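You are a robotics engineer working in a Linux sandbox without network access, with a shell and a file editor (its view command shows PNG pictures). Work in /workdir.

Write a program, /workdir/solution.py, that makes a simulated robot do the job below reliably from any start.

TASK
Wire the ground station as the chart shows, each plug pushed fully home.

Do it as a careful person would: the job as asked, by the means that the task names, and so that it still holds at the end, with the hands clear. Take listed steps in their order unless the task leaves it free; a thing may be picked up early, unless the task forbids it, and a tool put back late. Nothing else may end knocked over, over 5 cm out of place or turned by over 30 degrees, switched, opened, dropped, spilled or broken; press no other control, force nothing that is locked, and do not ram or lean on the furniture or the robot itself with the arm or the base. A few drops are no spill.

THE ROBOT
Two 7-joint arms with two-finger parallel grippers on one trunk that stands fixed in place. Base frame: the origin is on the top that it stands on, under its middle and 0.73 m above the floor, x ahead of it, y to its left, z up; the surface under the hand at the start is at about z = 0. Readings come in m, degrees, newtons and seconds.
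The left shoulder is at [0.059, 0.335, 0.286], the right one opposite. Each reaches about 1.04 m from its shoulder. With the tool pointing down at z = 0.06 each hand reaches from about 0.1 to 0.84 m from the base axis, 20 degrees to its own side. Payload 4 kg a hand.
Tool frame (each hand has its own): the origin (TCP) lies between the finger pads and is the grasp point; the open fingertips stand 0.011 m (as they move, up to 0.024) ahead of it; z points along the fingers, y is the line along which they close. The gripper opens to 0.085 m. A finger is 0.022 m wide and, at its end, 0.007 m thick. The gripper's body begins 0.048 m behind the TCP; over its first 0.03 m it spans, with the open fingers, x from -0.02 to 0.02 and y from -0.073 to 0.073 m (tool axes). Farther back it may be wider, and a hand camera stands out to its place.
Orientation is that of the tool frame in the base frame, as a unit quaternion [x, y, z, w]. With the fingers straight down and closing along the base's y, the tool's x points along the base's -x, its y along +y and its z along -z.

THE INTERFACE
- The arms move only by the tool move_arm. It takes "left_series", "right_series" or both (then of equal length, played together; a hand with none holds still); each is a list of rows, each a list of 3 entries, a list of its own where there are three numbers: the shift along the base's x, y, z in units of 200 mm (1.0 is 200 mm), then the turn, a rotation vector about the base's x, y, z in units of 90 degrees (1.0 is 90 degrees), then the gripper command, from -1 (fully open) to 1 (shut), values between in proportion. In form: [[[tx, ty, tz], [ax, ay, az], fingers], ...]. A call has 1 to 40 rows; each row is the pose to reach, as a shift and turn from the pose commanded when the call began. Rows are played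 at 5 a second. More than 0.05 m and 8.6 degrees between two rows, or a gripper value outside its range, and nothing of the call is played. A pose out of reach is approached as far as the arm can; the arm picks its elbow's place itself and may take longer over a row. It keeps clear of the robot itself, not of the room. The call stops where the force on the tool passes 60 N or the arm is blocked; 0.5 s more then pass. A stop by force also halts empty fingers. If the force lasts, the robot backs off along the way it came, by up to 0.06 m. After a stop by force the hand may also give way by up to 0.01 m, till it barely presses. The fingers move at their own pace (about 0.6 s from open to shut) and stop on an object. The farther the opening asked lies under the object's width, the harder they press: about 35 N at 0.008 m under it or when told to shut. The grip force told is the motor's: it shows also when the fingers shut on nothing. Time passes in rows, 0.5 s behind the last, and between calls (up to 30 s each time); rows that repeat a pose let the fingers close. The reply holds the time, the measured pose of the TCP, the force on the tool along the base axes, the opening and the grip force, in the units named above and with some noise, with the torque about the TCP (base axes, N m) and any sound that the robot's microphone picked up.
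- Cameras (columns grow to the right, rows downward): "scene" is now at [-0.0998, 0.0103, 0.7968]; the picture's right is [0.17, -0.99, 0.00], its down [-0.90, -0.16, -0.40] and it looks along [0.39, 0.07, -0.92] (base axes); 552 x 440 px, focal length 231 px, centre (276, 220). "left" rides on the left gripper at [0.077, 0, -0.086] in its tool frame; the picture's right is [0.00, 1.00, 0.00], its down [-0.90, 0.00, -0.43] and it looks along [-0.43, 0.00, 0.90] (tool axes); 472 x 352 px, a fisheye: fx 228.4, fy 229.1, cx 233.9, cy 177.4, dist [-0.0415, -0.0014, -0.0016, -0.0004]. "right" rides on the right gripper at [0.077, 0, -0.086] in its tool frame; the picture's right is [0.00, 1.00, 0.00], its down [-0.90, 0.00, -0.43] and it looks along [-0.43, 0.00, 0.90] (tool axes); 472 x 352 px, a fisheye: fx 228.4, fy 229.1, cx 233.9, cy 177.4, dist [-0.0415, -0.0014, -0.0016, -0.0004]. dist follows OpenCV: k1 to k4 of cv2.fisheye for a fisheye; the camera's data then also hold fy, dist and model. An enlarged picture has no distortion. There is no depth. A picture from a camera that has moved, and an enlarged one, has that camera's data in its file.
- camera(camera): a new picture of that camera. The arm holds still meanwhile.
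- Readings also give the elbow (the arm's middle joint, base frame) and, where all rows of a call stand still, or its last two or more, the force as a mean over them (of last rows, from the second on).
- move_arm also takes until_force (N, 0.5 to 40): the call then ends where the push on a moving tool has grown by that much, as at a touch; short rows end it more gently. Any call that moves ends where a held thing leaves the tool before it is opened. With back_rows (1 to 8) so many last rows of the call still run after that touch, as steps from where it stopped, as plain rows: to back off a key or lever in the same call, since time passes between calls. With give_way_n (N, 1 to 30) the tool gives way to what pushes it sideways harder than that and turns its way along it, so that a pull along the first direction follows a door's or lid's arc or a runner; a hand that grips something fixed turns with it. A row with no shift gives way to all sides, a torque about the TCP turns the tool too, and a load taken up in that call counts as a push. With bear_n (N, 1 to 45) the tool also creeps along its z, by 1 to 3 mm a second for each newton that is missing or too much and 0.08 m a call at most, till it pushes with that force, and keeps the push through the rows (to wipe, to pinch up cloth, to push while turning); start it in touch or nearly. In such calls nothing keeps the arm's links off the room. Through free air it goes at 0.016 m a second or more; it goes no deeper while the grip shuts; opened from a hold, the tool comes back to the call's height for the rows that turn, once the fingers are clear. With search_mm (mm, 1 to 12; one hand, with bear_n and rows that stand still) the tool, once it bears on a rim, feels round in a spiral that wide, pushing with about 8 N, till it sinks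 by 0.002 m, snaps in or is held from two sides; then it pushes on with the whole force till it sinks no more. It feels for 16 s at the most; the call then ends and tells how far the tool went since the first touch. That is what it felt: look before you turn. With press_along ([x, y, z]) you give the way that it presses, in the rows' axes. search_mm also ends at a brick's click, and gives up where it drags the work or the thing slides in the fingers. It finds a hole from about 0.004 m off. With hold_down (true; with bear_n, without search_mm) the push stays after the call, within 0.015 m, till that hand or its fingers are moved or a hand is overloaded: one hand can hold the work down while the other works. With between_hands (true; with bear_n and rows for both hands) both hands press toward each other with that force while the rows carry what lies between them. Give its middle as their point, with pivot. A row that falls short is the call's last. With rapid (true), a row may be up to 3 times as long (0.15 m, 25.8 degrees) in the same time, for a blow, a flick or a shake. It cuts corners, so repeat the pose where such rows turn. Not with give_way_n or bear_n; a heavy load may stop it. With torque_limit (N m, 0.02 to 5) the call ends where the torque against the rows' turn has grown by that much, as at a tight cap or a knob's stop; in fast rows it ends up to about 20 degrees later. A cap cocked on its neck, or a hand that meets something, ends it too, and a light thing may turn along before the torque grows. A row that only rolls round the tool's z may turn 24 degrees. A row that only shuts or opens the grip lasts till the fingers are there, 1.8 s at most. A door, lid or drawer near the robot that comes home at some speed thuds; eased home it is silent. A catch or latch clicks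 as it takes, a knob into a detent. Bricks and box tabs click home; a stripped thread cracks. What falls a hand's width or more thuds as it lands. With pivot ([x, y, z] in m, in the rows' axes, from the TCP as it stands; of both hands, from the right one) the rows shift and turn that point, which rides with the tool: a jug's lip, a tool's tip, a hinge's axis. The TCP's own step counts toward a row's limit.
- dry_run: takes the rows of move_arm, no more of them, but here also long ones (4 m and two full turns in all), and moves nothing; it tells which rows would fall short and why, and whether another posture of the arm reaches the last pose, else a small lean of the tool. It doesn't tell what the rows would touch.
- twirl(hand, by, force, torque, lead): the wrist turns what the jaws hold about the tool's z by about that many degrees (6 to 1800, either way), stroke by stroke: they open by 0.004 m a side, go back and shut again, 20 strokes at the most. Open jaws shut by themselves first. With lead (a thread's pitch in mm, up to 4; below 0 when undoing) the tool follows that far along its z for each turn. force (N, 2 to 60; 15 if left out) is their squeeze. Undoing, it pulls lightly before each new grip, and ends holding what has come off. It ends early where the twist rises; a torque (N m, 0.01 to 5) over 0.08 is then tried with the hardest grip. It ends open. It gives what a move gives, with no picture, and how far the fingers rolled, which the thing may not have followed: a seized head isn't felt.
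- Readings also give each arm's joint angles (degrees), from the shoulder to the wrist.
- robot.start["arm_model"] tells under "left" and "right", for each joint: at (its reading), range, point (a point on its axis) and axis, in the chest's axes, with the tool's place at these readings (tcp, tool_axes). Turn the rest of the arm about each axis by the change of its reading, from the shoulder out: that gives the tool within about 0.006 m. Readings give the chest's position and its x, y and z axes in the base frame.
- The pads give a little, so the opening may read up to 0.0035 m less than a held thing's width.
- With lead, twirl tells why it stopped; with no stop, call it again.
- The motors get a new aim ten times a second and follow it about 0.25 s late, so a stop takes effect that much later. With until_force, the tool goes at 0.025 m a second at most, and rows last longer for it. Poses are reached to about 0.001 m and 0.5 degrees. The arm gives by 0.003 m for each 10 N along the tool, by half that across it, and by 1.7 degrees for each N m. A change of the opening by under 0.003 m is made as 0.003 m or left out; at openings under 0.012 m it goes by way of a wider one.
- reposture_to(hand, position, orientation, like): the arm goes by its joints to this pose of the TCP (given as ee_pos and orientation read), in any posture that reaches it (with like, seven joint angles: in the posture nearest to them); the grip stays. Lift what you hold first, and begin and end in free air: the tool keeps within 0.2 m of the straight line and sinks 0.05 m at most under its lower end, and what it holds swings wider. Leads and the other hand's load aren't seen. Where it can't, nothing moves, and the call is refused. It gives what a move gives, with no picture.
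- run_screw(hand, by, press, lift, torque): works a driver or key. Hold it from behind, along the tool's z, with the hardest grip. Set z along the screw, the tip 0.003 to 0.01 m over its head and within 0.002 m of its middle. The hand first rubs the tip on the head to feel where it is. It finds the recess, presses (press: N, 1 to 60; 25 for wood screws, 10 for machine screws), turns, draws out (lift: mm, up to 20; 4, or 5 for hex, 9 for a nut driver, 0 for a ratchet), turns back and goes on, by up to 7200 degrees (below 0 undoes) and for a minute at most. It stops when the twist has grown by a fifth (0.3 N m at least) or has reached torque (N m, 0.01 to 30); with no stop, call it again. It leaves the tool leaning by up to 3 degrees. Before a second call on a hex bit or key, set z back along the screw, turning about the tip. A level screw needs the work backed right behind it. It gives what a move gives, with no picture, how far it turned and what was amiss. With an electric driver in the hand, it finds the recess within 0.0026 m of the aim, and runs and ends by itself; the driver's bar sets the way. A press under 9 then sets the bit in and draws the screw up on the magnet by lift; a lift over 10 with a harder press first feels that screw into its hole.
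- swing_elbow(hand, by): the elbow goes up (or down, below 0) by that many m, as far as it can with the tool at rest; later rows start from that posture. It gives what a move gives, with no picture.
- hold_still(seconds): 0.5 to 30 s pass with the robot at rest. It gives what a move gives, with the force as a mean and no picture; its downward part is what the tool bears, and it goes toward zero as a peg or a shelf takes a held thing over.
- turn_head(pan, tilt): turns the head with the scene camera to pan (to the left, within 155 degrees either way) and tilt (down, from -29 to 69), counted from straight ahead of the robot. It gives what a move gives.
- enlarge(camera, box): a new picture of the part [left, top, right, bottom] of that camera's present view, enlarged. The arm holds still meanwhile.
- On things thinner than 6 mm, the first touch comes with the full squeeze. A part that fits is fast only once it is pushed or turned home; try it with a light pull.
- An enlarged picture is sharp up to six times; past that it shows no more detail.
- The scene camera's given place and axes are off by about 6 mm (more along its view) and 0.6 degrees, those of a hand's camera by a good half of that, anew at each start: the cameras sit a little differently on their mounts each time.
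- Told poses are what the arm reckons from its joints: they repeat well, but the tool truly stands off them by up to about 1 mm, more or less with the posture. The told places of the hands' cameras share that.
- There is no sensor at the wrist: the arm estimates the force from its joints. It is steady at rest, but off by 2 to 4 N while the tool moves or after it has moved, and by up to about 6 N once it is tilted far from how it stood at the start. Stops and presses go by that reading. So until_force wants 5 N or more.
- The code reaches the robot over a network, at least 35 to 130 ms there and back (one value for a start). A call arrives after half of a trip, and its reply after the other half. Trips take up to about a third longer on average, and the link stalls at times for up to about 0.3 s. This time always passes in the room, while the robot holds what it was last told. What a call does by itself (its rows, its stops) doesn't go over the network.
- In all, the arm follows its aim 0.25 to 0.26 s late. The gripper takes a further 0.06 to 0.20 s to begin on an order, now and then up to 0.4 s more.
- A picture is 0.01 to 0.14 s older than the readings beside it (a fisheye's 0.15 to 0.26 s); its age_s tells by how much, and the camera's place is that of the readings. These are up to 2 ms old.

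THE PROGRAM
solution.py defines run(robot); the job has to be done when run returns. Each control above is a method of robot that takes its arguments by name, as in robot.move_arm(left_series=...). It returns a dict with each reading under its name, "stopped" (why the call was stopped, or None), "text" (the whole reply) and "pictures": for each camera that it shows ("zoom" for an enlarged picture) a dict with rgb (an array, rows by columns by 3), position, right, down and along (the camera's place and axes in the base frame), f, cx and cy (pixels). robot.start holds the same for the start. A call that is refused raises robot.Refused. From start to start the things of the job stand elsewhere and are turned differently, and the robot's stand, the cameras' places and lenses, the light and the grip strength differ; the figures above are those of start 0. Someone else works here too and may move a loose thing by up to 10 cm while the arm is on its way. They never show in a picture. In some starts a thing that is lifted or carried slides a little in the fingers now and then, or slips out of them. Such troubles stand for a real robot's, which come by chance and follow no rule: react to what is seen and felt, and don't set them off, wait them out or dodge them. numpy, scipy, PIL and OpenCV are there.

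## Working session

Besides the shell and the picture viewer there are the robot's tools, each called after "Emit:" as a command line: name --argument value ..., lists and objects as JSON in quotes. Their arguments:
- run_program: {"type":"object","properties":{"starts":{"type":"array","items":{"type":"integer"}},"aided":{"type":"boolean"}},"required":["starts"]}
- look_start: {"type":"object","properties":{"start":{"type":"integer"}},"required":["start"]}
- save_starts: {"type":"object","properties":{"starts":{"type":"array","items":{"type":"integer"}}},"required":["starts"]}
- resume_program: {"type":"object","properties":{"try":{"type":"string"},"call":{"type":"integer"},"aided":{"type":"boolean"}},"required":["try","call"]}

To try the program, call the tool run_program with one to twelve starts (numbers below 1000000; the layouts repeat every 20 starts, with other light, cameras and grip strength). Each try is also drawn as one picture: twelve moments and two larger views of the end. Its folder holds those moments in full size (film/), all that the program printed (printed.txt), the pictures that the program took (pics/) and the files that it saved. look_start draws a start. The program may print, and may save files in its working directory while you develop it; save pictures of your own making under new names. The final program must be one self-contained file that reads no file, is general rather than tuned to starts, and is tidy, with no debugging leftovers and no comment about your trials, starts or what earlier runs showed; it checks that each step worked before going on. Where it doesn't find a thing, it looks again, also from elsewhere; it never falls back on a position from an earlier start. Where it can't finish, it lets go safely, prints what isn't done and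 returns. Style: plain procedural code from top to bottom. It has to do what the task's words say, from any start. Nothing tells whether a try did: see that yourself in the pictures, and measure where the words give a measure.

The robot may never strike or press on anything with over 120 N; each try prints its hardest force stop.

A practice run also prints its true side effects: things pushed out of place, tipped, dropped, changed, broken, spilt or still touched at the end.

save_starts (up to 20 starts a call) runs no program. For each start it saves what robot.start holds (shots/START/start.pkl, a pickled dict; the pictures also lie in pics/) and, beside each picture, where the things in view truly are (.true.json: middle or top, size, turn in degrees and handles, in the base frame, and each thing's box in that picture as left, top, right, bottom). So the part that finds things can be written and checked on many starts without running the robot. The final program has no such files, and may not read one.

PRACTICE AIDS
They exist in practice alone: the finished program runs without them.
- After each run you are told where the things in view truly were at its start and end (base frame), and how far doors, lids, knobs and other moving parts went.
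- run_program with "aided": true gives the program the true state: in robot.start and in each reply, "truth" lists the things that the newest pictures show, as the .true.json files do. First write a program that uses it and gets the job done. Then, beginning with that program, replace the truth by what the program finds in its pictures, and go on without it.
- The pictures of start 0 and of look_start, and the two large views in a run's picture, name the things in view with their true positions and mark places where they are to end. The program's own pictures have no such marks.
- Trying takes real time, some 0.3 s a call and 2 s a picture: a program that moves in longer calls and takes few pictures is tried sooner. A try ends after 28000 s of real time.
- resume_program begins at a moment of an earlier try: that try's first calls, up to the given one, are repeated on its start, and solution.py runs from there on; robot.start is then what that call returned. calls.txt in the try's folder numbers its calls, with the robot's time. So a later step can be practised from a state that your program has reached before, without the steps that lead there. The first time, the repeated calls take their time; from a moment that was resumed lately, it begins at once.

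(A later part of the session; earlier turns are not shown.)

Emit:
run_program --starts '[310,311,312,313,314,315,316,317,318,319]'

```text
start 310: the program ran to its end; ended at 636 s after 338 calls; force stops 0; side effects: none; picture: runs/033_start310/film.png
truly, at the start (base frame, m): power lead middle [0.323, -0.093, 0.003]; power plug middle [0.304, 0.127, 0.006], turned -64.0 degrees; power plug middle [0.343, -0.313, 0.006], turned -46.0 degrees; video lead middle [0.281, -0.027, 0.003]; video plug middle [0.279, 0.196, 0.006], turned -83.0 degrees; video plug middle [0.282, -0.251, 0.006], turned -78.0 degrees; power lead middle [0.412, -0.077, 0.003]; power plug middle [0.427, 0.144, 0.006], turned -73.0 degrees; power plug middle [0.397, -0.298, 0.006], turned -55.0 degrees; video lead middle [0.377, 0.103, 0.003]; video plug middle [0.402, 0.325, 0.006], turned -90.0 degrees; video plug middle [0.352, -0.119, 0.006], turned -84.0 degrees; power lead middle [0.442, 0.04, 0.003]; power plug middle [0.442, 0.261, 0.006], turned -69.0 degrees; power plug middle [0.441, -0.182, 0.006], turned -51.0 degrees; wiring chart middle [0.65, 0.013, 0.133], turned -91.0 degrees
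truly, at the end (base frame, m): power lead middle [0.356, -0.02, 0.02]; power plug middle [0.46, 0.095, 0.042], turned 6.0 degrees; power plug middle [0.46, -0.121, 0.042], turned 153.0 degrees; video lead middle [0.345, 0.175, 0.021]; video plug middle [0.462, 0.208, 0.042], turned 12.0 degrees; video plug middle [0.462, 0.147, 0.042], turned 135.0 degrees; power lead middle [0.371, -0.139, 0.018]; power plug middle [0.46, -0.017, 0.042], turned -167.0 degrees; power plug middle [0.46, -0.245, 0.042], turned 128.0 degrees; video lead middle [0.39, -0.055, 0.023]; video plug middle [0.462, 0.043, 0.042], turned -84.0 degrees; video plug middle [0.462, -0.191, 0.042], turned 90.0 degrees; power lead middle [0.39, 0.093, 0.019]; power plug middle [0.46, 0.262, 0.042], turned 21.0 degrees; power plug middle [0.46, -0.069, 0.042], turned 146.0 degrees; scrap tray middle [0.388, -0.46, 0.012], turned -90.0 degrees
All leads are wired as the chart shows, and every plug is home.

start 311: the program ran to its end; ended at 602 s after 391 calls; force stops 0; side effects: none; picture: runs/033_start311/film.png
truly, at the start (base frame, m): power lead middle [0.264, 0.243, 0.003]; power plug middle [0.378, 0.432, 0.006], turned -71.0 degrees; power plug middle [0.151, 0.052, 0.006], turned -93.0 degrees; video lead middle [0.328, 0.302, 0.004]; video plug middle [0.476, 0.467, 0.006], turned -147.0 degrees; video plug middle [0.176, 0.141, 0.006], turned -68.0 degrees; power lead middle [0.38, 0.281, 0.003]; power plug middle [0.526, 0.447, 0.006], turned -110.0 degrees; power plug middle [0.235, 0.115, 0.006], turned -92.0 degrees; video lead middle [0.453, 0.271, 0.003]; video plug middle [0.61, 0.431, 0.006], turned -128.0 degrees; video plug middle [0.297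, 0.112, 0.006], turned -122.0 degrees; power lead middle [0.426, 0.196, 0.003]; power plug middle [0.6, 0.332, 0.006], turned -121.0 degrees; power plug middle [0.251, 0.06, 0.006], turned -103.0 degrees; wiring chart middle [0.604, 0.042, 0.133], turned -133.0 degrees
truly, at the end (base frame, m): power lead middle [0.298, 0.147, 0.021]; power plug middle [0.455, 0.157, 0.042], turned -18.0 degrees; power plug middle [0.294, -0.004, 0.042], turned 116.0 degrees; video lead middle [0.504, 0.368, 0.021]; video plug middle [0.616, 0.315, 0.042], turned 16.0 degrees; video plug middle [0.572, 0.272, 0.042], turned 49.0 degrees; power lead middle [0.38, 0.23, 0.02]; power plug middle [0.534, 0.237, 0.042], turned -1.0 degrees; power plug middle [0.381, 0.084, 0.042], turned 115.0 degrees; video lead middle [0.34, 0.187, 0.02]; video plug middle [0.499, 0.198, 0.042], turned -33.0 degrees; video plug middle [0.333, 0.033, 0.042], turned 140.0 degrees; power lead middle [0.484, 0.288, 0.022]; power plug middle [0.652, 0.355, 0.042], turned -53.0 degrees; power plug middle [0.418, 0.121, 0.042], turned 150.0 degrees; scrap tray middle [0.09, -0.105, 0.012], turned -135.0 degrees
All leads are wired as the chart shows, and every plug is home.

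start 312: the program ran to its end; ended at 549 s after 308 calls; force stops 0; side effects: none; picture: runs/033_start312/film.png
truly, at the start (base frame, m): power lead middle [0.226, -0.1, 0.003]; power plug middle [0.231, 0.121, 0.006], turned -70.0 degrees; power plug middle [0.221, -0.321, 0.006], turned -52.0 degrees; video lead middle [0.338, 0.096, 0.003]; video plug middle [0.317, 0.317, 0.006], turned -66.0 degrees; video plug middle [0.335, -0.127, 0.006], turned -86.0 degrees; power lead middle [0.313, -0.007, 0.003]; power plug middle [0.308, 0.213, 0.006], turned -78.0 degrees; power plug middle [0.314, -0.228, 0.006], turned -70.0 degrees; video lead middle [0.419, 0.08, 0.003]; video plug middle [0.408, 0.304, 0.006], turned -81.0 degrees; video plug middle [0.429, -0.143, 0.006], turned -75.0 degrees; power lead middle [0.374, 0.041, 0.003]; power plug middle [0.369, 0.262, 0.006], turned -68.0 degrees; power plug middle [0.379, -0.18, 0.006], turned -50.0 degrees; wiring chart middle [0.635, -0.037, 0.133], turned -90.0 degrees
truly, at the end (base frame, m): power lead middle [0.357, -0.134, 0.021]; power plug middle [0.46, -0.017, 0.042], turned 9.0 degrees; power plug middle [0.46, -0.245, 0.042], turned 78.0 degrees; video lead middle [0.366, 0.129, 0.022]; video plug middle [0.462, 0.208, 0.042], turned 6.0 degrees; video plug middle [0.462, 0.147, 0.042], turned 97.0 degrees; power lead middle [0.378, 0.026, 0.024]; power plug middle [0.46, 0.095, 0.042], turned 7.0 degrees; power plug middle [0.46, -0.121, 0.042], turned 98.0 degrees; video lead middle [0.37, -0.047, 0.024]; video plug middle [0.462, 0.043, 0.042], turned -15.0 degrees; video plug middle [0.463, -0.191, 0.042], turned 137.0 degrees; power lead middle [0.389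, 0.096, 0.021]; power plug middle [0.46, 0.262, 0.042], turned 44.0 degrees; power plug middle [0.46, -0.069, 0.042], turned -164.0 degrees; scrap tray middle [0.388, -0.46, 0.012], turned -90.0 degrees
All leads are wired as the chart shows, and every plug is home.

start 313: the program ran to its end; ended at 638 s after 353 calls; force stops 0; side effects: none; picture: runs/033_start313/film.png
truly, at the start (base frame, m): power lead middle [0.223, -0.113, 0.003]; power plug middle [0.23, 0.108, 0.006], turned 109.0 degrees; power plug middle [0.216, -0.335, 0.006], turned 94.0 degrees; video lead middle [0.276, 0.059, 0.003]; video plug middle [0.323, 0.277, 0.006], turned -32.0 degrees; video plug middle [0.205, -0.153, 0.006], turned -117.0 degrees; power lead middle [0.429, 0.08, 0.003]; power plug middle [0.415, 0.301, 0.006], turned -57.0 degrees; power plug middle [0.44, -0.141, 0.006], turned -70.0 degrees; video lead middle [0.336, -0.043, 0.003]; video plug middle [0.354, 0.18, 0.006], turned -82.0 degrees; video plug middle [0.317, -0.265, 0.006], turned -82.0 degrees; power lead middle [0.382, -0.033, 0.003]; power plug middle [0.372, 0.187, 0.006], turned 103.0 degrees; power plug middle [0.365, -0.253, 0.006], turned 75.0 degrees; wiring chart middle [0.644, -0.029, 0.133], turned -90.0 degrees
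truly, at the end (base frame, m): power lead middle [0.385, 0.095, 0.026]; power plug middle [0.46, 0.262, 0.042], turned 15.0 degrees; video lead middle [0.389, 0.114, 0.036]; video plug middle [0.462, 0.208, 0.042], turned 35.0 degrees; video plug middle [0.462, 0.147, 0.042], turned 175.0 degrees; power lead middle [0.357, -0.02, 0.016]; power plug middle [0.46, 0.095, 0.041], turned 3.0 degrees; power plug middle [0.46, -0.121, 0.042], turned 160.0 degrees; video lead middle [0.359, -0.076, 0.021]; video plug middle [0.462, 0.043, 0.042], turned 63.0 degrees; video plug middle [0.463, -0.191, 0.042], turned 46.0 degrees; power lead middle [0.357, -0.133, 0.019]; power plug middle [0.46, -0.017, 0.042], turned 0.0 degrees; power plug middle [0.46, -0.245, 0.042], turned 126.0 degrees; scrap tray middle [0.388, -0.46, 0.012], turned -90.0 degrees
All leads are wired as the chart shows, and every plug is home.

start 314: the program ran to its end; ended at 626 s after 335 calls; force stops 0; side effects: none; picture: runs/033_start314/film.png
truly, at the start (base frame, m): power lead middle [0.232, 0.097, 0.003]; power plug middle [0.24, 0.318, 0.006], turned -71.0 degrees; power plug middle [0.224, -0.125, 0.006], turned -53.0 degrees; video lead middle [0.277, 0.084, 0.003]; video plug middle [0.275, 0.307, 0.006], turned -83.0 degrees; video plug middle [0.28, -0.14, 0.006], turned -77.0 degrees; power lead middle [0.314, 0.005, 0.003]; power plug middle [0.326, 0.226, 0.006], turned -72.0 degrees; power plug middle [0.301, -0.215, 0.006], turned -54.0 degrees; video lead middle [0.362, -0.059, 0.003]; video plug middle [0.359, 0.165, 0.006], turned -83.0 degrees; video plug middle [0.365, -0.282, 0.006], turned -77.0 degrees; power lead middle [0.447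, -0.085, 0.003]; power plug middle [0.444, 0.136, 0.006], turned -68.0 degrees; power plug middle [0.451, -0.306, 0.006], turned -50.0 degrees; wiring chart middle [0.655, 0.058, 0.133], turned -91.0 degrees
truly, at the end (base frame, m): power lead middle [0.357, -0.135, 0.021]; power plug middle [0.46, -0.017, 0.042], turned 14.0 degrees; power plug middle [0.46, -0.245, 0.042], turned -164.0 degrees; video lead middle [0.345, 0.176, 0.021]; video plug middle [0.462, 0.208, 0.042], turned 63.0 degrees; video plug middle [0.462, 0.147, 0.042], turned 176.0 degrees; power lead middle [0.385, 0.096, 0.029]; power plug middle [0.46, 0.262, 0.042], turned 19.0 degrees; power plug middle [0.46, -0.069, 0.042], turned 159.0 degrees; video lead middle [0.359, -0.078, 0.02]; video plug middle [0.462, 0.043, 0.042], turned -52.0 degrees; video plug middle [0.463, -0.191, 0.042], turned -145.0 degrees; power lead middle [0.356, -0.017, 0.018]; power plug middle [0.46, 0.095, 0.042], turned 32.0 degrees; power plug middle [0.46, -0.121, 0.042], turned 158.0 degrees; scrap tray middle [0.388, -0.46, 0.012], turned -90.0 degrees
All leads are wired as the chart shows, and every plug is home.

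start 315: the program ran to its end; ended at 625 s after 403 calls; force stops 0; side effects: none; picture: runs/033_start315/film.png
truly, at the start (base frame, m): power lead middle [0.289, 0.283, 0.003]; power plug middle [0.446, 0.439, 0.006], turned -8.0 degrees; power plug middle [0.133, 0.127, 0.006], turned 17.0 degrees; video lead middle [0.429, 0.331, 0.004]; video plug middle [0.587, 0.454, 0.006], turned -178.0 degrees; video plug middle [0.257, 0.218, 0.006], turned 174.0 degrees; power lead middle [0.428, 0.343, 0.003]; power plug middle [0.575, 0.509, 0.006], turned 51.0 degrees; power plug middle [0.281, 0.177, 0.006], turned 50.0 degrees; video lead middle [0.391, 0.17, 0.003]; video plug middle [0.57, 0.303, 0.006], turned 9.0 degrees; video plug middle [0.211, 0.037, 0.006], turned 12.0 degrees; power lead middle [0.514, 0.24, 0.003]; power plug middle [0.667, 0.397, 0.006], turned -134.0 degrees; power plug middle [0.353, 0.088, 0.006], turned -134.0 degrees; wiring chart middle [0.579, 0.013, 0.133], turned -134.0 degrees
truly, at the end (base frame, m): power lead middle [0.299, 0.147, 0.02]; power plug middle [0.455, 0.157, 0.042], turned -105.0 degrees; power plug middle [0.294, -0.004, 0.042], turned 29.0 degrees; video lead middle [0.372, 0.197, 0.02]; video plug middle [0.499, 0.198, 0.042], turned 153.0 degrees; video plug middle [0.333, 0.033, 0.042], turned 45.0 degrees; power lead middle [0.38, 0.223, 0.016]; power plug middle [0.534, 0.237, 0.042], turned -84.0 degrees; power plug middle [0.381, 0.084, 0.042], turned -171.0 degrees; video lead middle [0.499, 0.362, 0.021]; video plug middle [0.615, 0.315, 0.042], turned 19.0 degrees; video plug middle [0.572, 0.272, 0.042], turned -155.0 degrees; power lead middle [0.484, 0.286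, 0.02]; power plug middle [0.652, 0.355, 0.042], turned 15.0 degrees; power plug middle [0.418, 0.121, 0.042], turned 77.0 degrees; scrap tray middle [0.09, -0.105, 0.012], turned -135.0 degrees
All leads are wired as the chart shows, and every plug is home.

start 316: the program ran to its end; ended at 751 s after 424 calls; force stops 0; side effects: none; picture: runs/033_start316/film.png
truly, at the start (base frame, m): power lead middle [0.251, -0.14, 0.003]; power plug middle [0.265, 0.081, 0.006], turned -84.0 degrees; power plug middle [0.233, -0.36, 0.006], turned -72.0 degrees; video lead middle [0.243, -0.065, 0.003]; video plug middle [0.26, 0.158, 0.006], turned -69.0 degrees; video plug middle [0.224, -0.288, 0.006], turned -70.0 degrees; power lead middle [0.391, -0.01, 0.003]; power plug middle [0.45, 0.203, 0.006], turned -109.0 degrees; power plug middle [0.334, -0.223, 0.006], turned 71.0 degrees; video lead middle [0.418, 0.079, 0.004]; video plug middle [0.416, 0.302, 0.006], turned 163.0 degrees; video plug middle [0.399, -0.144, 0.006], turned 77.0 degrees; power lead middle [0.43, -0.113, 0.003]; power plug middle [0.444, 0.108, 0.006], turned -19.0 degrees; power plug middle [0.417, -0.333, 0.006], turned 78.0 degrees; wiring chart middle [0.643, -0.001, 0.133], turned -88.0 degrees
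truly, at the end (base frame, m): power lead middle [0.356, -0.134, 0.023]; power plug middle [0.46, -0.017, 0.042], turned -12.0 degrees; power plug middle [0.46, -0.245, 0.042], turned 134.0 degrees; video lead middle [0.345, 0.176, 0.021]; video plug middle [0.462, 0.208, 0.042], turned 14.0 degrees; video plug middle [0.462, 0.147, 0.042], turned 139.0 degrees; power lead middle [0.388, 0.096, 0.022]; power plug middle [0.46, 0.262, 0.042], turned -47.0 degrees; power plug middle [0.46, -0.069, 0.042], turned 133.0 degrees; video lead middle [0.365, -0.071, 0.02]; video plug middle [0.462, 0.043, 0.042], turned -89.0 degrees; video plug middle [0.462, -0.191, 0.042], turned 117.0 degrees; power lead middle [0.369, -0.036, 0.022]; power plug middle [0.46, 0.095, 0.042], turned 34.0 degrees; power plug middle [0.46, -0.121, 0.042], turned -165.0 degrees; scrap tray middle [0.388, -0.46, 0.012], turned -90.0 degrees
All leads are wired as the chart shows, and every plug is home.

start 317: the program ran to its end; ended at 592 s after 329 calls; force stops 0; side effects: none; picture: runs/033_start317/film.png
truly, at the start (base frame, m): power lead middle [0.228, 0.037, 0.003]; power plug middle [0.228, 0.259, 0.006], turned -1.0 degrees; power plug middle [0.232, -0.184, 0.006], turned -87.0 degrees; video lead middle [0.246, -0.066, 0.003]; video plug middle [0.289, 0.154, 0.006], turned -20.0 degrees; video plug middle [0.208, -0.286, 0.006], turned -96.0 degrees; power lead middle [0.334, -0.058, 0.004]; power plug middle [0.333, 0.162, 0.006], turned -155.0 degrees; power plug middle [0.352, -0.276, 0.006], turned 17.0 degrees; video lead middle [0.308, 0.011, 0.003]; video plug middle [0.32, 0.225, 0.006], turned -89.0 degrees; video plug middle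 [0.39, -0.188, 0.006], turned -9.0 degrees; power lead middle [0.431, -0.071, 0.003]; power plug middle [0.422, 0.15, 0.006], turned -66.0 degrees; power plug middle [0.44, -0.292, 0.006], turned -48.0 degrees; wiring chart middle [0.641, 0.029, 0.133], turned -89.0 degrees
truly, at the end (base frame, m): power lead middle [0.357, -0.134, 0.023]; power plug middle [0.46, -0.017, 0.042], turned 58.0 degrees; power plug middle [0.46, -0.245, 0.042], turned -10.0 degrees; video lead middle [0.346, 0.176, 0.021]; video plug middle [0.462, 0.208, 0.042], turned -43.0 degrees; video plug middle [0.462, 0.147, 0.042], turned 74.0 degrees; power lead middle [0.389, 0.096, 0.022]; power plug middle [0.46, 0.262, 0.042], turned 48.0 degrees; power plug middle [0.46, -0.069, 0.042], turned -146.0 degrees; video lead middle [0.358, -0.078, 0.022]; video plug middle [0.462, 0.043, 0.042], turned 93.0 degrees; video plug middle [0.463, -0.191, 0.042], turned 68.0 degrees; power lead middle [0.356, -0.025, 0.019]; power plug middle [0.46, 0.095, 0.042], turned 81.0 degrees; power plug middle [0.46, -0.121, 0.042], turned 33.0 degrees; scrap tray middle [0.388, -0.46, 0.012], turned -90.0 degrees
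All leads are wired as the chart shows, and every plug is home.

start 318: the program ran to its end; ended at 774 s after 499 calls; force stops 0; side effects: none; picture: runs/033_start318/film.png
truly, at the start (base frame, m): power lead middle [0.336, 0.342, 0.003]; power plug middle [0.499, 0.493, 0.006], turned -116.0 degrees; power plug middle [0.174, 0.192, 0.006], turned -98.0 degrees; video lead middle [0.372, 0.202, 0.003]; video plug middle [0.515, 0.375, 0.006], turned 41.0 degrees; video plug middle [0.234, 0.027, 0.006], turned 56.0 degrees; power lead middle [0.49, 0.306, 0.003]; power plug middle [0.641, 0.468, 0.006], turned 42.0 degrees; power plug middle [0.335, 0.148, 0.006], turned 12.0 degrees; video lead middle [0.504, 0.263, 0.003]; video plug middle [0.664, 0.418, 0.006], turned -130.0 degrees; video plug middle [0.343, 0.107, 0.006], turned -124.0 degrees; power lead middle [0.494, 0.16, 0.003]; power plug middle [0.658, 0.308, 0.006], turned -117.0 degrees; power plug middle [0.329, 0.012, 0.006], turned -99.0 degrees; wiring chart middle [0.678, 0.059, 0.133], turned -135.0 degrees
truly, at the end (base frame, m): power lead middle [0.376, 0.153, 0.026]; power plug middle [0.526, 0.157, 0.042], turned -63.0 degrees; power plug middle [0.364, -0.004, 0.042], turned -79.0 degrees; video lead middle [0.575, 0.37, 0.021]; video plug middle [0.686, 0.315, 0.042], turned -13.0 degrees; video plug middle [0.643, 0.272, 0.042], turned -158.0 degrees; power lead middle [0.551, 0.291, 0.029]; power plug middle [0.723, 0.354, 0.042], turned 37.0 degrees; power plug middle [0.489, 0.121, 0.042], turned -169.0 degrees; video lead middle [0.407, 0.178, 0.02]; video plug middle [0.57, 0.198, 0.042], turned 3.0 degrees; video plug middle [0.404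, 0.033, 0.042], turned -135.0 degrees; power lead middle [0.441, 0.19, 0.028]; power plug middle [0.603, 0.237, 0.042], turned -126.0 degrees; power plug middle [0.452, 0.084, 0.041], turned 112.0 degrees; scrap tray middle [0.161, -0.105, 0.012], turned -135.0 degrees
All leads are wired as the chart shows, and every plug is home.

start 319: the program ran to its end; ended at 621 s after 349 calls; force stops 0; side effects: none; picture: runs/033_start319/film.png
truly, at the start (base frame, m): power lead middle [0.234, -0.024, 0.003]; power plug middle [0.222, 0.197, 0.006], turned -66.0 degrees; power plug middle [0.247, -0.245, 0.006], turned -48.0 degrees; video lead middle [0.305, 0.057, 0.003]; video plug middle [0.328, 0.279, 0.006], turned -90.0 degrees; video plug middle [0.282, -0.166, 0.006], turned -84.0 degrees; power lead middle [0.407, -0.099, 0.003]; power plug middle [0.447, 0.117, 0.006], turned -90.0 degrees; power plug middle [0.377, -0.316, 0.006], turned -96.0 degrees; video lead middle [0.428, 0.101, 0.003]; video plug middle [0.432, 0.324, 0.006], turned 75.0 degrees; video plug middle [0.441, -0.121, 0.006], turned -79.0 degrees; power lead middle [0.407, 0.012, 0.004]; power plug middle [0.404, 0.233, 0.006], turned -73.0 degrees; power plug middle [0.418, -0.208, 0.006], turned -73.0 degrees; wiring chart middle [0.643, 0.022, 0.133], turned -87.0 degrees
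truly, at the end (base frame, m): power lead middle [0.358, -0.135, 0.019]; power plug middle [0.46, -0.017, 0.042], turned -11.0 degrees; power plug middle [0.46, -0.245, 0.042], turned 157.0 degrees; video lead middle [0.345, 0.176, 0.021]; video plug middle [0.462, 0.208, 0.042], turned -33.0 degrees; video plug middle [0.462, 0.147, 0.042], turned -180.0 degrees; power lead middle [0.377, -0.046, 0.023]; power plug middle [0.46, 0.095, 0.042], turned -90.0 degrees; power plug middle [0.46, -0.121, 0.042], turned -164.0 degrees; video lead middle [0.381, -0.044, 0.02]; video plug middle [0.462, 0.043, 0.042], turned -38.0 degrees; video plug middle [0.462, -0.191, 0.042], turned -90.0 degrees; power lead middle [0.389, 0.092, 0.02]; power plug middle [0.46, 0.262, 0.042], turned -10.0 degrees; power plug middle [0.46, -0.069, 0.042], turned -141.0 degrees; scrap tray middle [0.388, -0.46, 0.012], turned -90.0 degrees
All leads are wired as the chart shows, and every plug is home.
```

View /workdir/runs/033_start313/film.png

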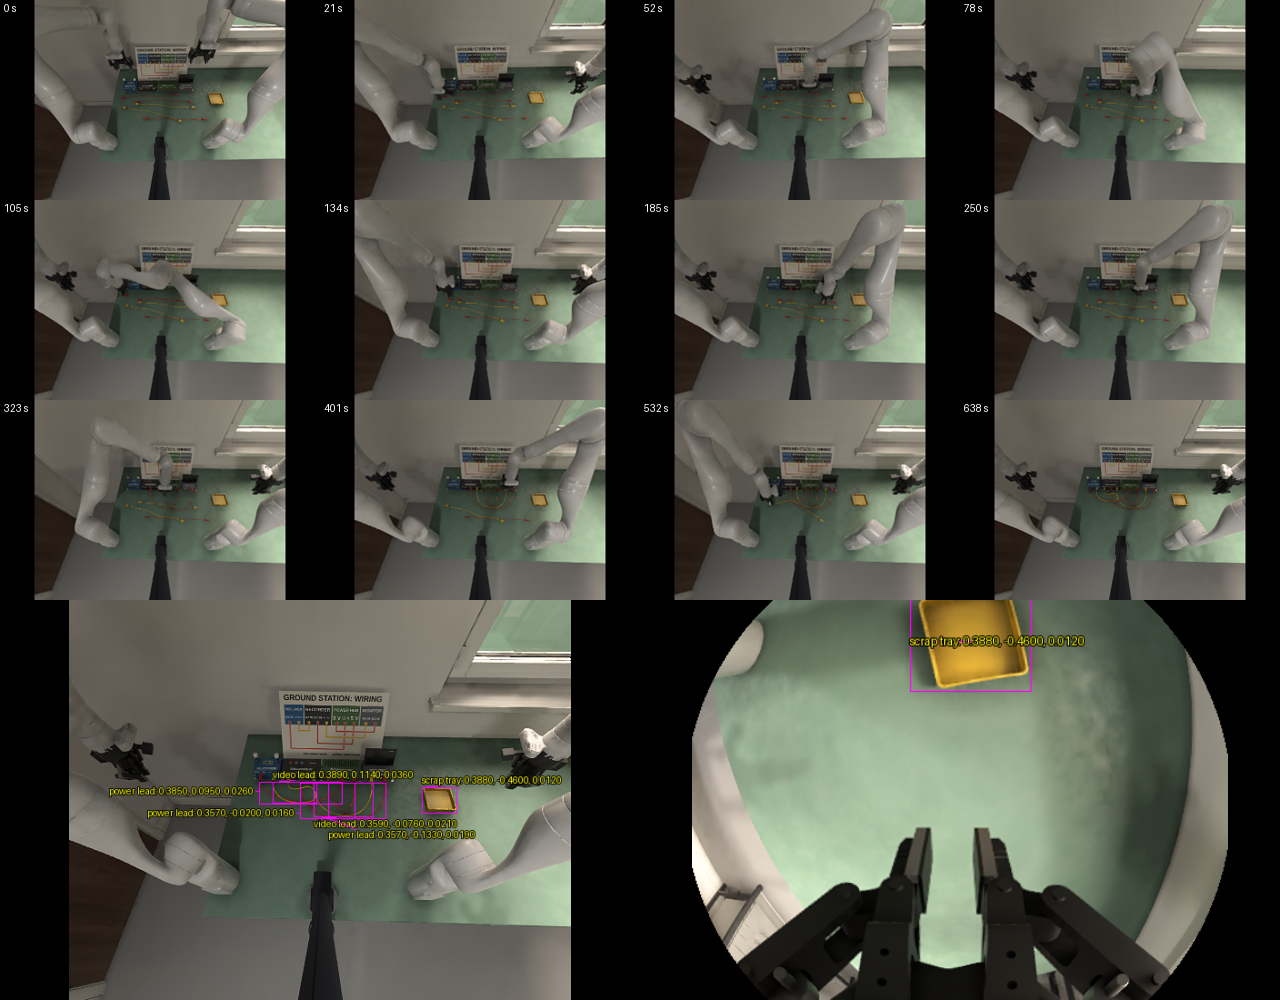

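```bash
cd /workdir && ls runs/033_start313/pics | tail -24; ls runs/033_start313/film; tail -30 runs/033_start313/calls.txt
```

```text
362_zoom.json
362_zoom.png
363_zoom.json
363_zoom.png
366_zoom.json
366_zoom.png
369_zoom.json
369_zoom.png
372_zoom.json
372_zoom.png
375_zoom.json
375_zoom.png
378_zoom.json
378_zoom.png
381_zoom.json
381_zoom.png
384_zoom.json
384_zoom.png
387_zoom.json
387_zoom.png
392_zoom.json
392_zoom.png
395_zoom.json
395_zoom.png
00_0s.png
01_21s.png
02_52s.png
03_78s.png
04_105s.png
05_134s.png
06_185s.png
07_250s.png
08_323s.png
09_401s.png
10_532s.png
11_638s.png
324 607.6 s enlarge
325 608.1 s dry_run
326 609.7 s move_arm
327 609.8 s enlarge
328 610.2 s dry_run
329 611.8 s move_arm
330 611.9 s enlarge
331 612.4 s dry_run
332 613.9 s move_arm
333 614.0 s enlarge
334 614.5 s dry_run
335 616.0 s move_arm
336 616.1 s enlarge
337 616.6 s dry_run
338 618.2 s move_arm
339 618.3 s enlarge
340 618.8 s dry_run
341 620.3 s move_arm
342 620.4 s enlarge
343 620.9 s dry_run
344 622.5 s move_arm
345 622.5 s enlarge
346 627.9 s move_arm
347 628.0 s dry_run
348 631.8 s move_arm
349 631.8 s enlarge
350 632.3 s dry_run
351 633.9 s move_arm
352 634.0 s enlarge
353 638.2 s move_arm
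```

```bash
cd /workdir && python - <<'E'
from PIL import Image, ImageDraw
import glob
fs=sorted(glob.glob('runs/033_start313/pics/*_zoom.png'))[-12:]
W,H=420,315
im=Image.new('RGB',(W*4,H*3))
for i,f in enumerate(fs):
    a=Image.open(f).convert('RGB'); a.thumbnail((W,H))
    ImageDraw.Draw(a).text((3,3),f.split('/')[-1],fill=(255,255,0))
    im.paste(a,((i%4)*W,(i//4)*H))
im.save('tmp/end313.png')
E
```

```text
(no output)
```

View /workdir/tmp/end313.png

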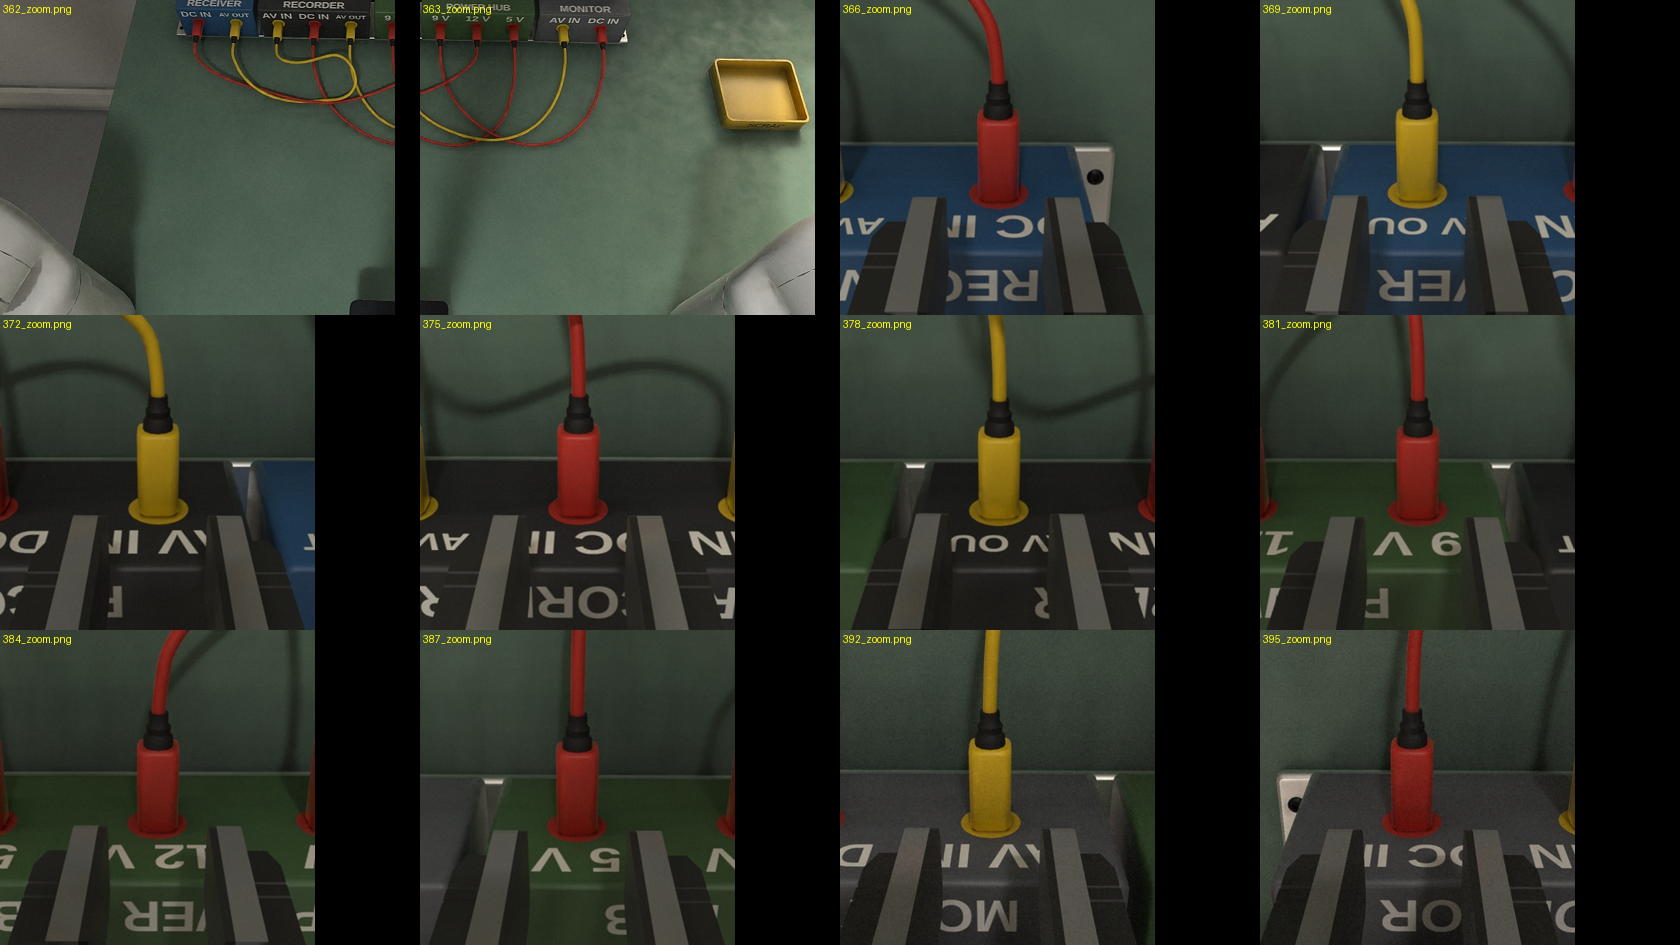

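```bash
cd /workdir && grep -n "^def " solution.py | sed -n '1,200p' | awk -F'def ' '{printf "%s%s; ", $1, $2}' | cut -c1-6000; echo; sed -n '/^def run/,$p' solution.py
```

```text
54:heading_vector(angle):; 58:left_of(angle):; 62:wrap(angle):; 66:unit(vector):; 70:to_base(station, u, v, z=0.0):; 76:to_station(station, points):; 82:picture_size(picture):; 86:project(picture, points):; 100:back_project(picture, pixels, point, normal):; 108:resample(pictures, points):; 121:ramp(value, low, high):; 125:disc(radius):; 130:colour_maps(rgb):; 143:ring_spots(pictures, height):; 160:fit_station(points, sockets):; 168:find_station(pictures):; 192:pairings(items):; 201:chart_plane(station, step):; 207:chart_terminals(maps):; 224:read_chart(pictures, station):; 263:top_view(pictures, corner, yaw, shape, step):; 275:view_place(view, points):; 282:view_values(view, layer, points):; 287:plug_parts(eye, points, centre, turn):; 300:fit_plug(view, colour, centre, headings, slack):; 324:refit_plug(view, plug, turns, slack):; 329:loose_plugs(view, allowed, least):; 352:overlap(plug, other):; 357:boot_of(plug):; 361:cord_height(plug, distance):; 366:follow_cord(view, plug, others, step=0.006, width=350):; 405:other_hand(hand):; 409:make_pose(position, heading, lean=(0.0, 0.0, 0.0)):; 413:shifted(pose, shift):; 417:at_height(pose, height):; 421:raised(pose, rise):; 425:turn_of(pose):; 429:present_pose(bot, hand):; 436:from_shoulder(hand, pose):; 442:twist_of(bot, hand, pose, middle=None):; 449:strain(bot, hand, pose):; 462:path_through(bot, hand, poses, step):; 487:rows_for(bot, hand, path):; 498:command(bot, name, **arguments):; 508:play(bot, hand, rows, **options):; 512:move(bot, hand, poses, step=0.035, **options):; 523:arrive(bot, hand, poses, step=0.035, tolerance=0.0025, **options):;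 537:in_reach(bot, hand, poses):; 548:still_rows(bot, hand):; 552:aim_fingers(bot, hand, opening):; 557:set_fingers(bot, hand, opening):; 564:way_over(start, pose, height=TRAVEL_HEIGHT):; 569:park_pose(bot, hand):; 579:take_posture(bot, hand, flipped):; 599:is_twisted(bot, hand):; 604:park(bot, hand):; 617:choose_wrist(bot, hand):; 627:corrected(picture, error):; 634:enlarged(bot, camera, box):; 639:aim_head(bot, pan, tilt=60.0):; 644:head_pictures(bot, corners, pixel):; 658:hand_picture(bot, hand, point, radius):; 669:close_view(bot, hand, point, heading, radius):; 675:socket_place(station, socket):; 679:ring_pose(station, socket, back):; 684:ring_pixel(picture, station, socket, slack):; 701:ring_misses(sightings, error, station):; 711:correct_hand_camera(bot, hand):; 742:sight_ring(bot, hand, station, socket):; 759:settle_station(sightings, station):; 771:measure_station(bot, hand):; 792:correct_sideways(bot, hand, shift):; 799:pool_stations(bot):; 807:correct_head_camera(bot):; 821:locate_station(bot):; 839:face_leads(bot, extra_pan=0.0):; 844:look_at_chart(bot):; 858:other_end(lead, plug):; 862:sockets_of(plugs):; 866:all_plugs(leads):; 870:filled_sockets(bot):; 874:free_pairs(bot):; 878:loose_leads(bot):; 882:seated_plug(station, socket):; 888:seated_plugs(view, station):; 897:bulky_things(view):; 904:seem_one(view, plug, other):; 909:further_plugs(view, station, known, least):; 916:pointing_as_before(view, plug, leads):; 926:match_cost(before, plug, plugs):; 939:best_matching(costs):; 952:whole_lead(view, first, second, path):; 960:guessed_end(plug, path):; 966:join_plugs(view, plugs, earlier):; 986:sort_into_leads(view, plugs, earlier):; 1000:balls(points, radius):; 1005:plug_balls(plug):; 1011:fixed_obstacles(bot, sockets):; 1022:plug_obstacles(bot, plug):; 1026:cord_obstacles(bot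, plug, slope):; 1040:clearance(pose, opening, obstacles):; 1053:grasp_pose(grasp):; 1059:plug_grasp(plug, tips=0.0018, opening=NARROW_OPENING, cost=0.0, along=-GRASP_BACK):; 1065:cord_grasps(bot, plug):; 1077:leaning(station, grasp, degrees):; 1085:plugging_grasps(bot, plug):; 1093:shifting_grasps(bot, plug):; 1106:failure_cost(bot, hand, grasp):; 1114:cheapest_first(options):; 1118:rated_grasps(bot, plug, grasps):; 1134:hold_of(pose, plug):; 1140:held_point(hold, along, above=0.0):; 1146:socket_pose(bot, hand, socket, gap, hold):; 1157:seat_pose(bot, socket):; 1161:socket_cost(bot, hand, socket):; 1165:plugging_steps(bot, lead, plug, socket):; 1176:pushing_cost(bot, lead, plug, place):; 1188:resting_places(bot, lead, plug, hands):; 1209:shifting_steps(bot, lead, plug, socket=None):; 1229:loop_of(station, pair):; 1238:tangling_cost(bot, lead, pair):; 1254:opening_steps(bot, lead, pair):; 1271:is_cramped(bot, plug):; 1276:walls_in(bot, step, plugs):; 1283:lies_against(other, plug):; 1288:within(steps, limit):; 1292:possible_steps(bot):; 1326:step_poses(bot, step):; 1337:next_step(bot):; 1352:sight_plug(bot, hand, plug):; 1362:check_seat(bot, hand, socket):; 1372:hover_at(bot, poses, height):; 1382:visit_seat(bot, socket):; 1388:plugs_from_above(bot, place, known):; 1400:likely_places(bot, leads, plugs):; 1415:look_at_leads(bot):; 1440:sight_grasp(bot, step):; 1459:sight_hold(bot, hand, colour, hold):; 1482:holds_anything(bot, hand):; 1486:holds_body(bot, hand):; 1490:let_go(bot, hand, opening=NARROW_OPENING):; 1496:shut_on(bot, hand, grasp):; 1507:take_hold(bot, step):; 1524:put_down(bot, step, way, target):; 1536:shift_plug(bot, step):; 1540:lay_aside(bot, step, hold):; 1551:snapped(replies):; 1555:push_home(bot, hand, socket, hold, search):; 1576:bring_in(bot, step, hold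):; 1595:plug_in(bot, step):; 1616:get_ready(bot):; 1643:missing_pairs(bot):; 1648:wire_up(bot):; 1669:clear_hands(bot):; 1678:run(robot):; 

def run(robot):
    bot = {'robot': robot, 'readings': dict(robot.start), 'fingers': dict.fromkeys(HANDS, -1.0),
           'flipped': {hand: robot.start[hand + '_joint angles'][5] < 0 for hand in HANDS},
           'errors': {camera: np.zeros(6) for camera in HANDS + ('scene',)},
           'stations': {}, 'leads': [], 'home': set(), 'failed': [], 'missed': [], 'idle': 0}
    try:
        amiss = get_ready(bot)
    except robot.Refused as refusal:
        amiss = f'A call was refused: {refusal}'
    if amiss:
        print(amiss, 'Nothing is wired.')
        return
    try:
        wire_up(bot)
    except robot.Refused as refusal:
        print('A call was refused:', refusal)
    clear_hands(bot)
    for a, b in missing_pairs(bot):
        kind = LEAD_KINDS[SOCKET_COLOURS[a]]
        print(f'Not done: the {kind} lead between sockets {a + 1} and {b + 1} from the left.')
    if not missing_pairs(bot):
        print('All leads are wired as the chart shows, and every plug is home.')
```

```bash
cd /workdir && cat dev/p9_main.py | head -330
```

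```text
# ---------------------------------------------------------------- the job

def get_ready(bot):
    """Finds the station, reads the chart and sets the cameras right. Gives what is amiss, or None."""
    bot['station'] = locate_station(bot)
    if bot['station'] is None:
        return 'The station was not found.'
    for hand in HANDS:
        choose_wrist(bot, hand)
        park(bot, hand)
    bot['pairs'] = look_at_chart(bot)
    if bot['pairs'] is None:
        return 'The chart could not be read.'
    for turn, hand in itertools.product((0.0, 0.5), HANDS):
        if hand not in bot['stations']:
            arrive(bot, hand, [park_pose(bot, hand) + make_pose(-0.1 * turn * UP, SIDES[hand] * turn)])
            station = measure_station(bot, hand) if correct_hand_camera(bot, hand) else None
            if station is not None:
                bot['stations'][hand] = station
    if not bot['stations']:
        return 'Neither hand camera found the sockets.'
    pool_stations(bot)
    for extra_pan in (0, 15, -15):
        face_leads(bot, extra_pan)
        if correct_head_camera(bot):
            return None
    return 'The head camera did not find the sockets again.'


def missing_pairs(bot):
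    wired = [sockets_of(lead) for lead in bot['leads']]
    return [pair for pair in bot['pairs'] if pair not in wired or not set(pair) <= bot['home']]


def wire_up(bot):
    """Looks and takes one step at a time, until all is wired or nothing helps any more."""
    for _ in range(90):
        look_at_leads(bot)
        if not missing_pairs(bot):
            for socket in SOCKETS:
                visit_seat(bot, socket)
        if not missing_pairs(bot) or bot['idle'] > 24:
            return
        step = next_step(bot)
        bot['idle'] += 1
        if step is None:
            face_leads(bot, 15 * (-1) ** bot['idle'])
        elif not take_hold(bot, step):
            bot['failed'].append(step['grasp'])
        elif step['socket'] is None:
            shift_plug(bot, step)
        elif plug_in(bot, step):
            bot['idle'] = 0


def clear_hands(bot):
    """Lowers and lets go whatever is still held, and takes both hands away."""
    for hand in HANDS:
        if bot['fingers'][hand] == 1:
            move(bot, hand, [at_height(present_pose(bot, hand), FINGERTIP + 0.004)], 0.004, until_force=8)
            let_go(bot, hand)
        park(bot, hand)


def run(robot):
    bot = {'robot': robot, 'readings': dict(robot.start), 'fingers': dict.fromkeys(HANDS, -1.0),
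           'flipped': {hand: robot.start[hand + '_joint angles'][5] < 0 for hand in HANDS},
           'errors': {camera: np.zeros(6) for camera in HANDS + ('scene',)},
           'stations': {}, 'leads': [], 'home': set(), 'failed': [], 'missed': [], 'idle': 0}
    try:
        amiss = get_ready(bot)
    except robot.Refused as refusal:
        amiss = f'A call was refused: {refusal}'
    if amiss:
        print(amiss, 'Nothing is wired.')
        return
    try:
        wire_up(bot)
    except robot.Refused as refusal:
        print('A call was refused:', refusal)
    clear_hands(bot)
    for a, b in missing_pairs(bot):
        kind = LEAD_KINDS[SOCKET_COLOURS[a]]
        print(f'Not done: the {kind} lead between sockets {a + 1} and {b + 1} from the left.')
    if not missing_pairs(bot):
        print('All leads are wired as the chart shows, and every plug is home.')
```

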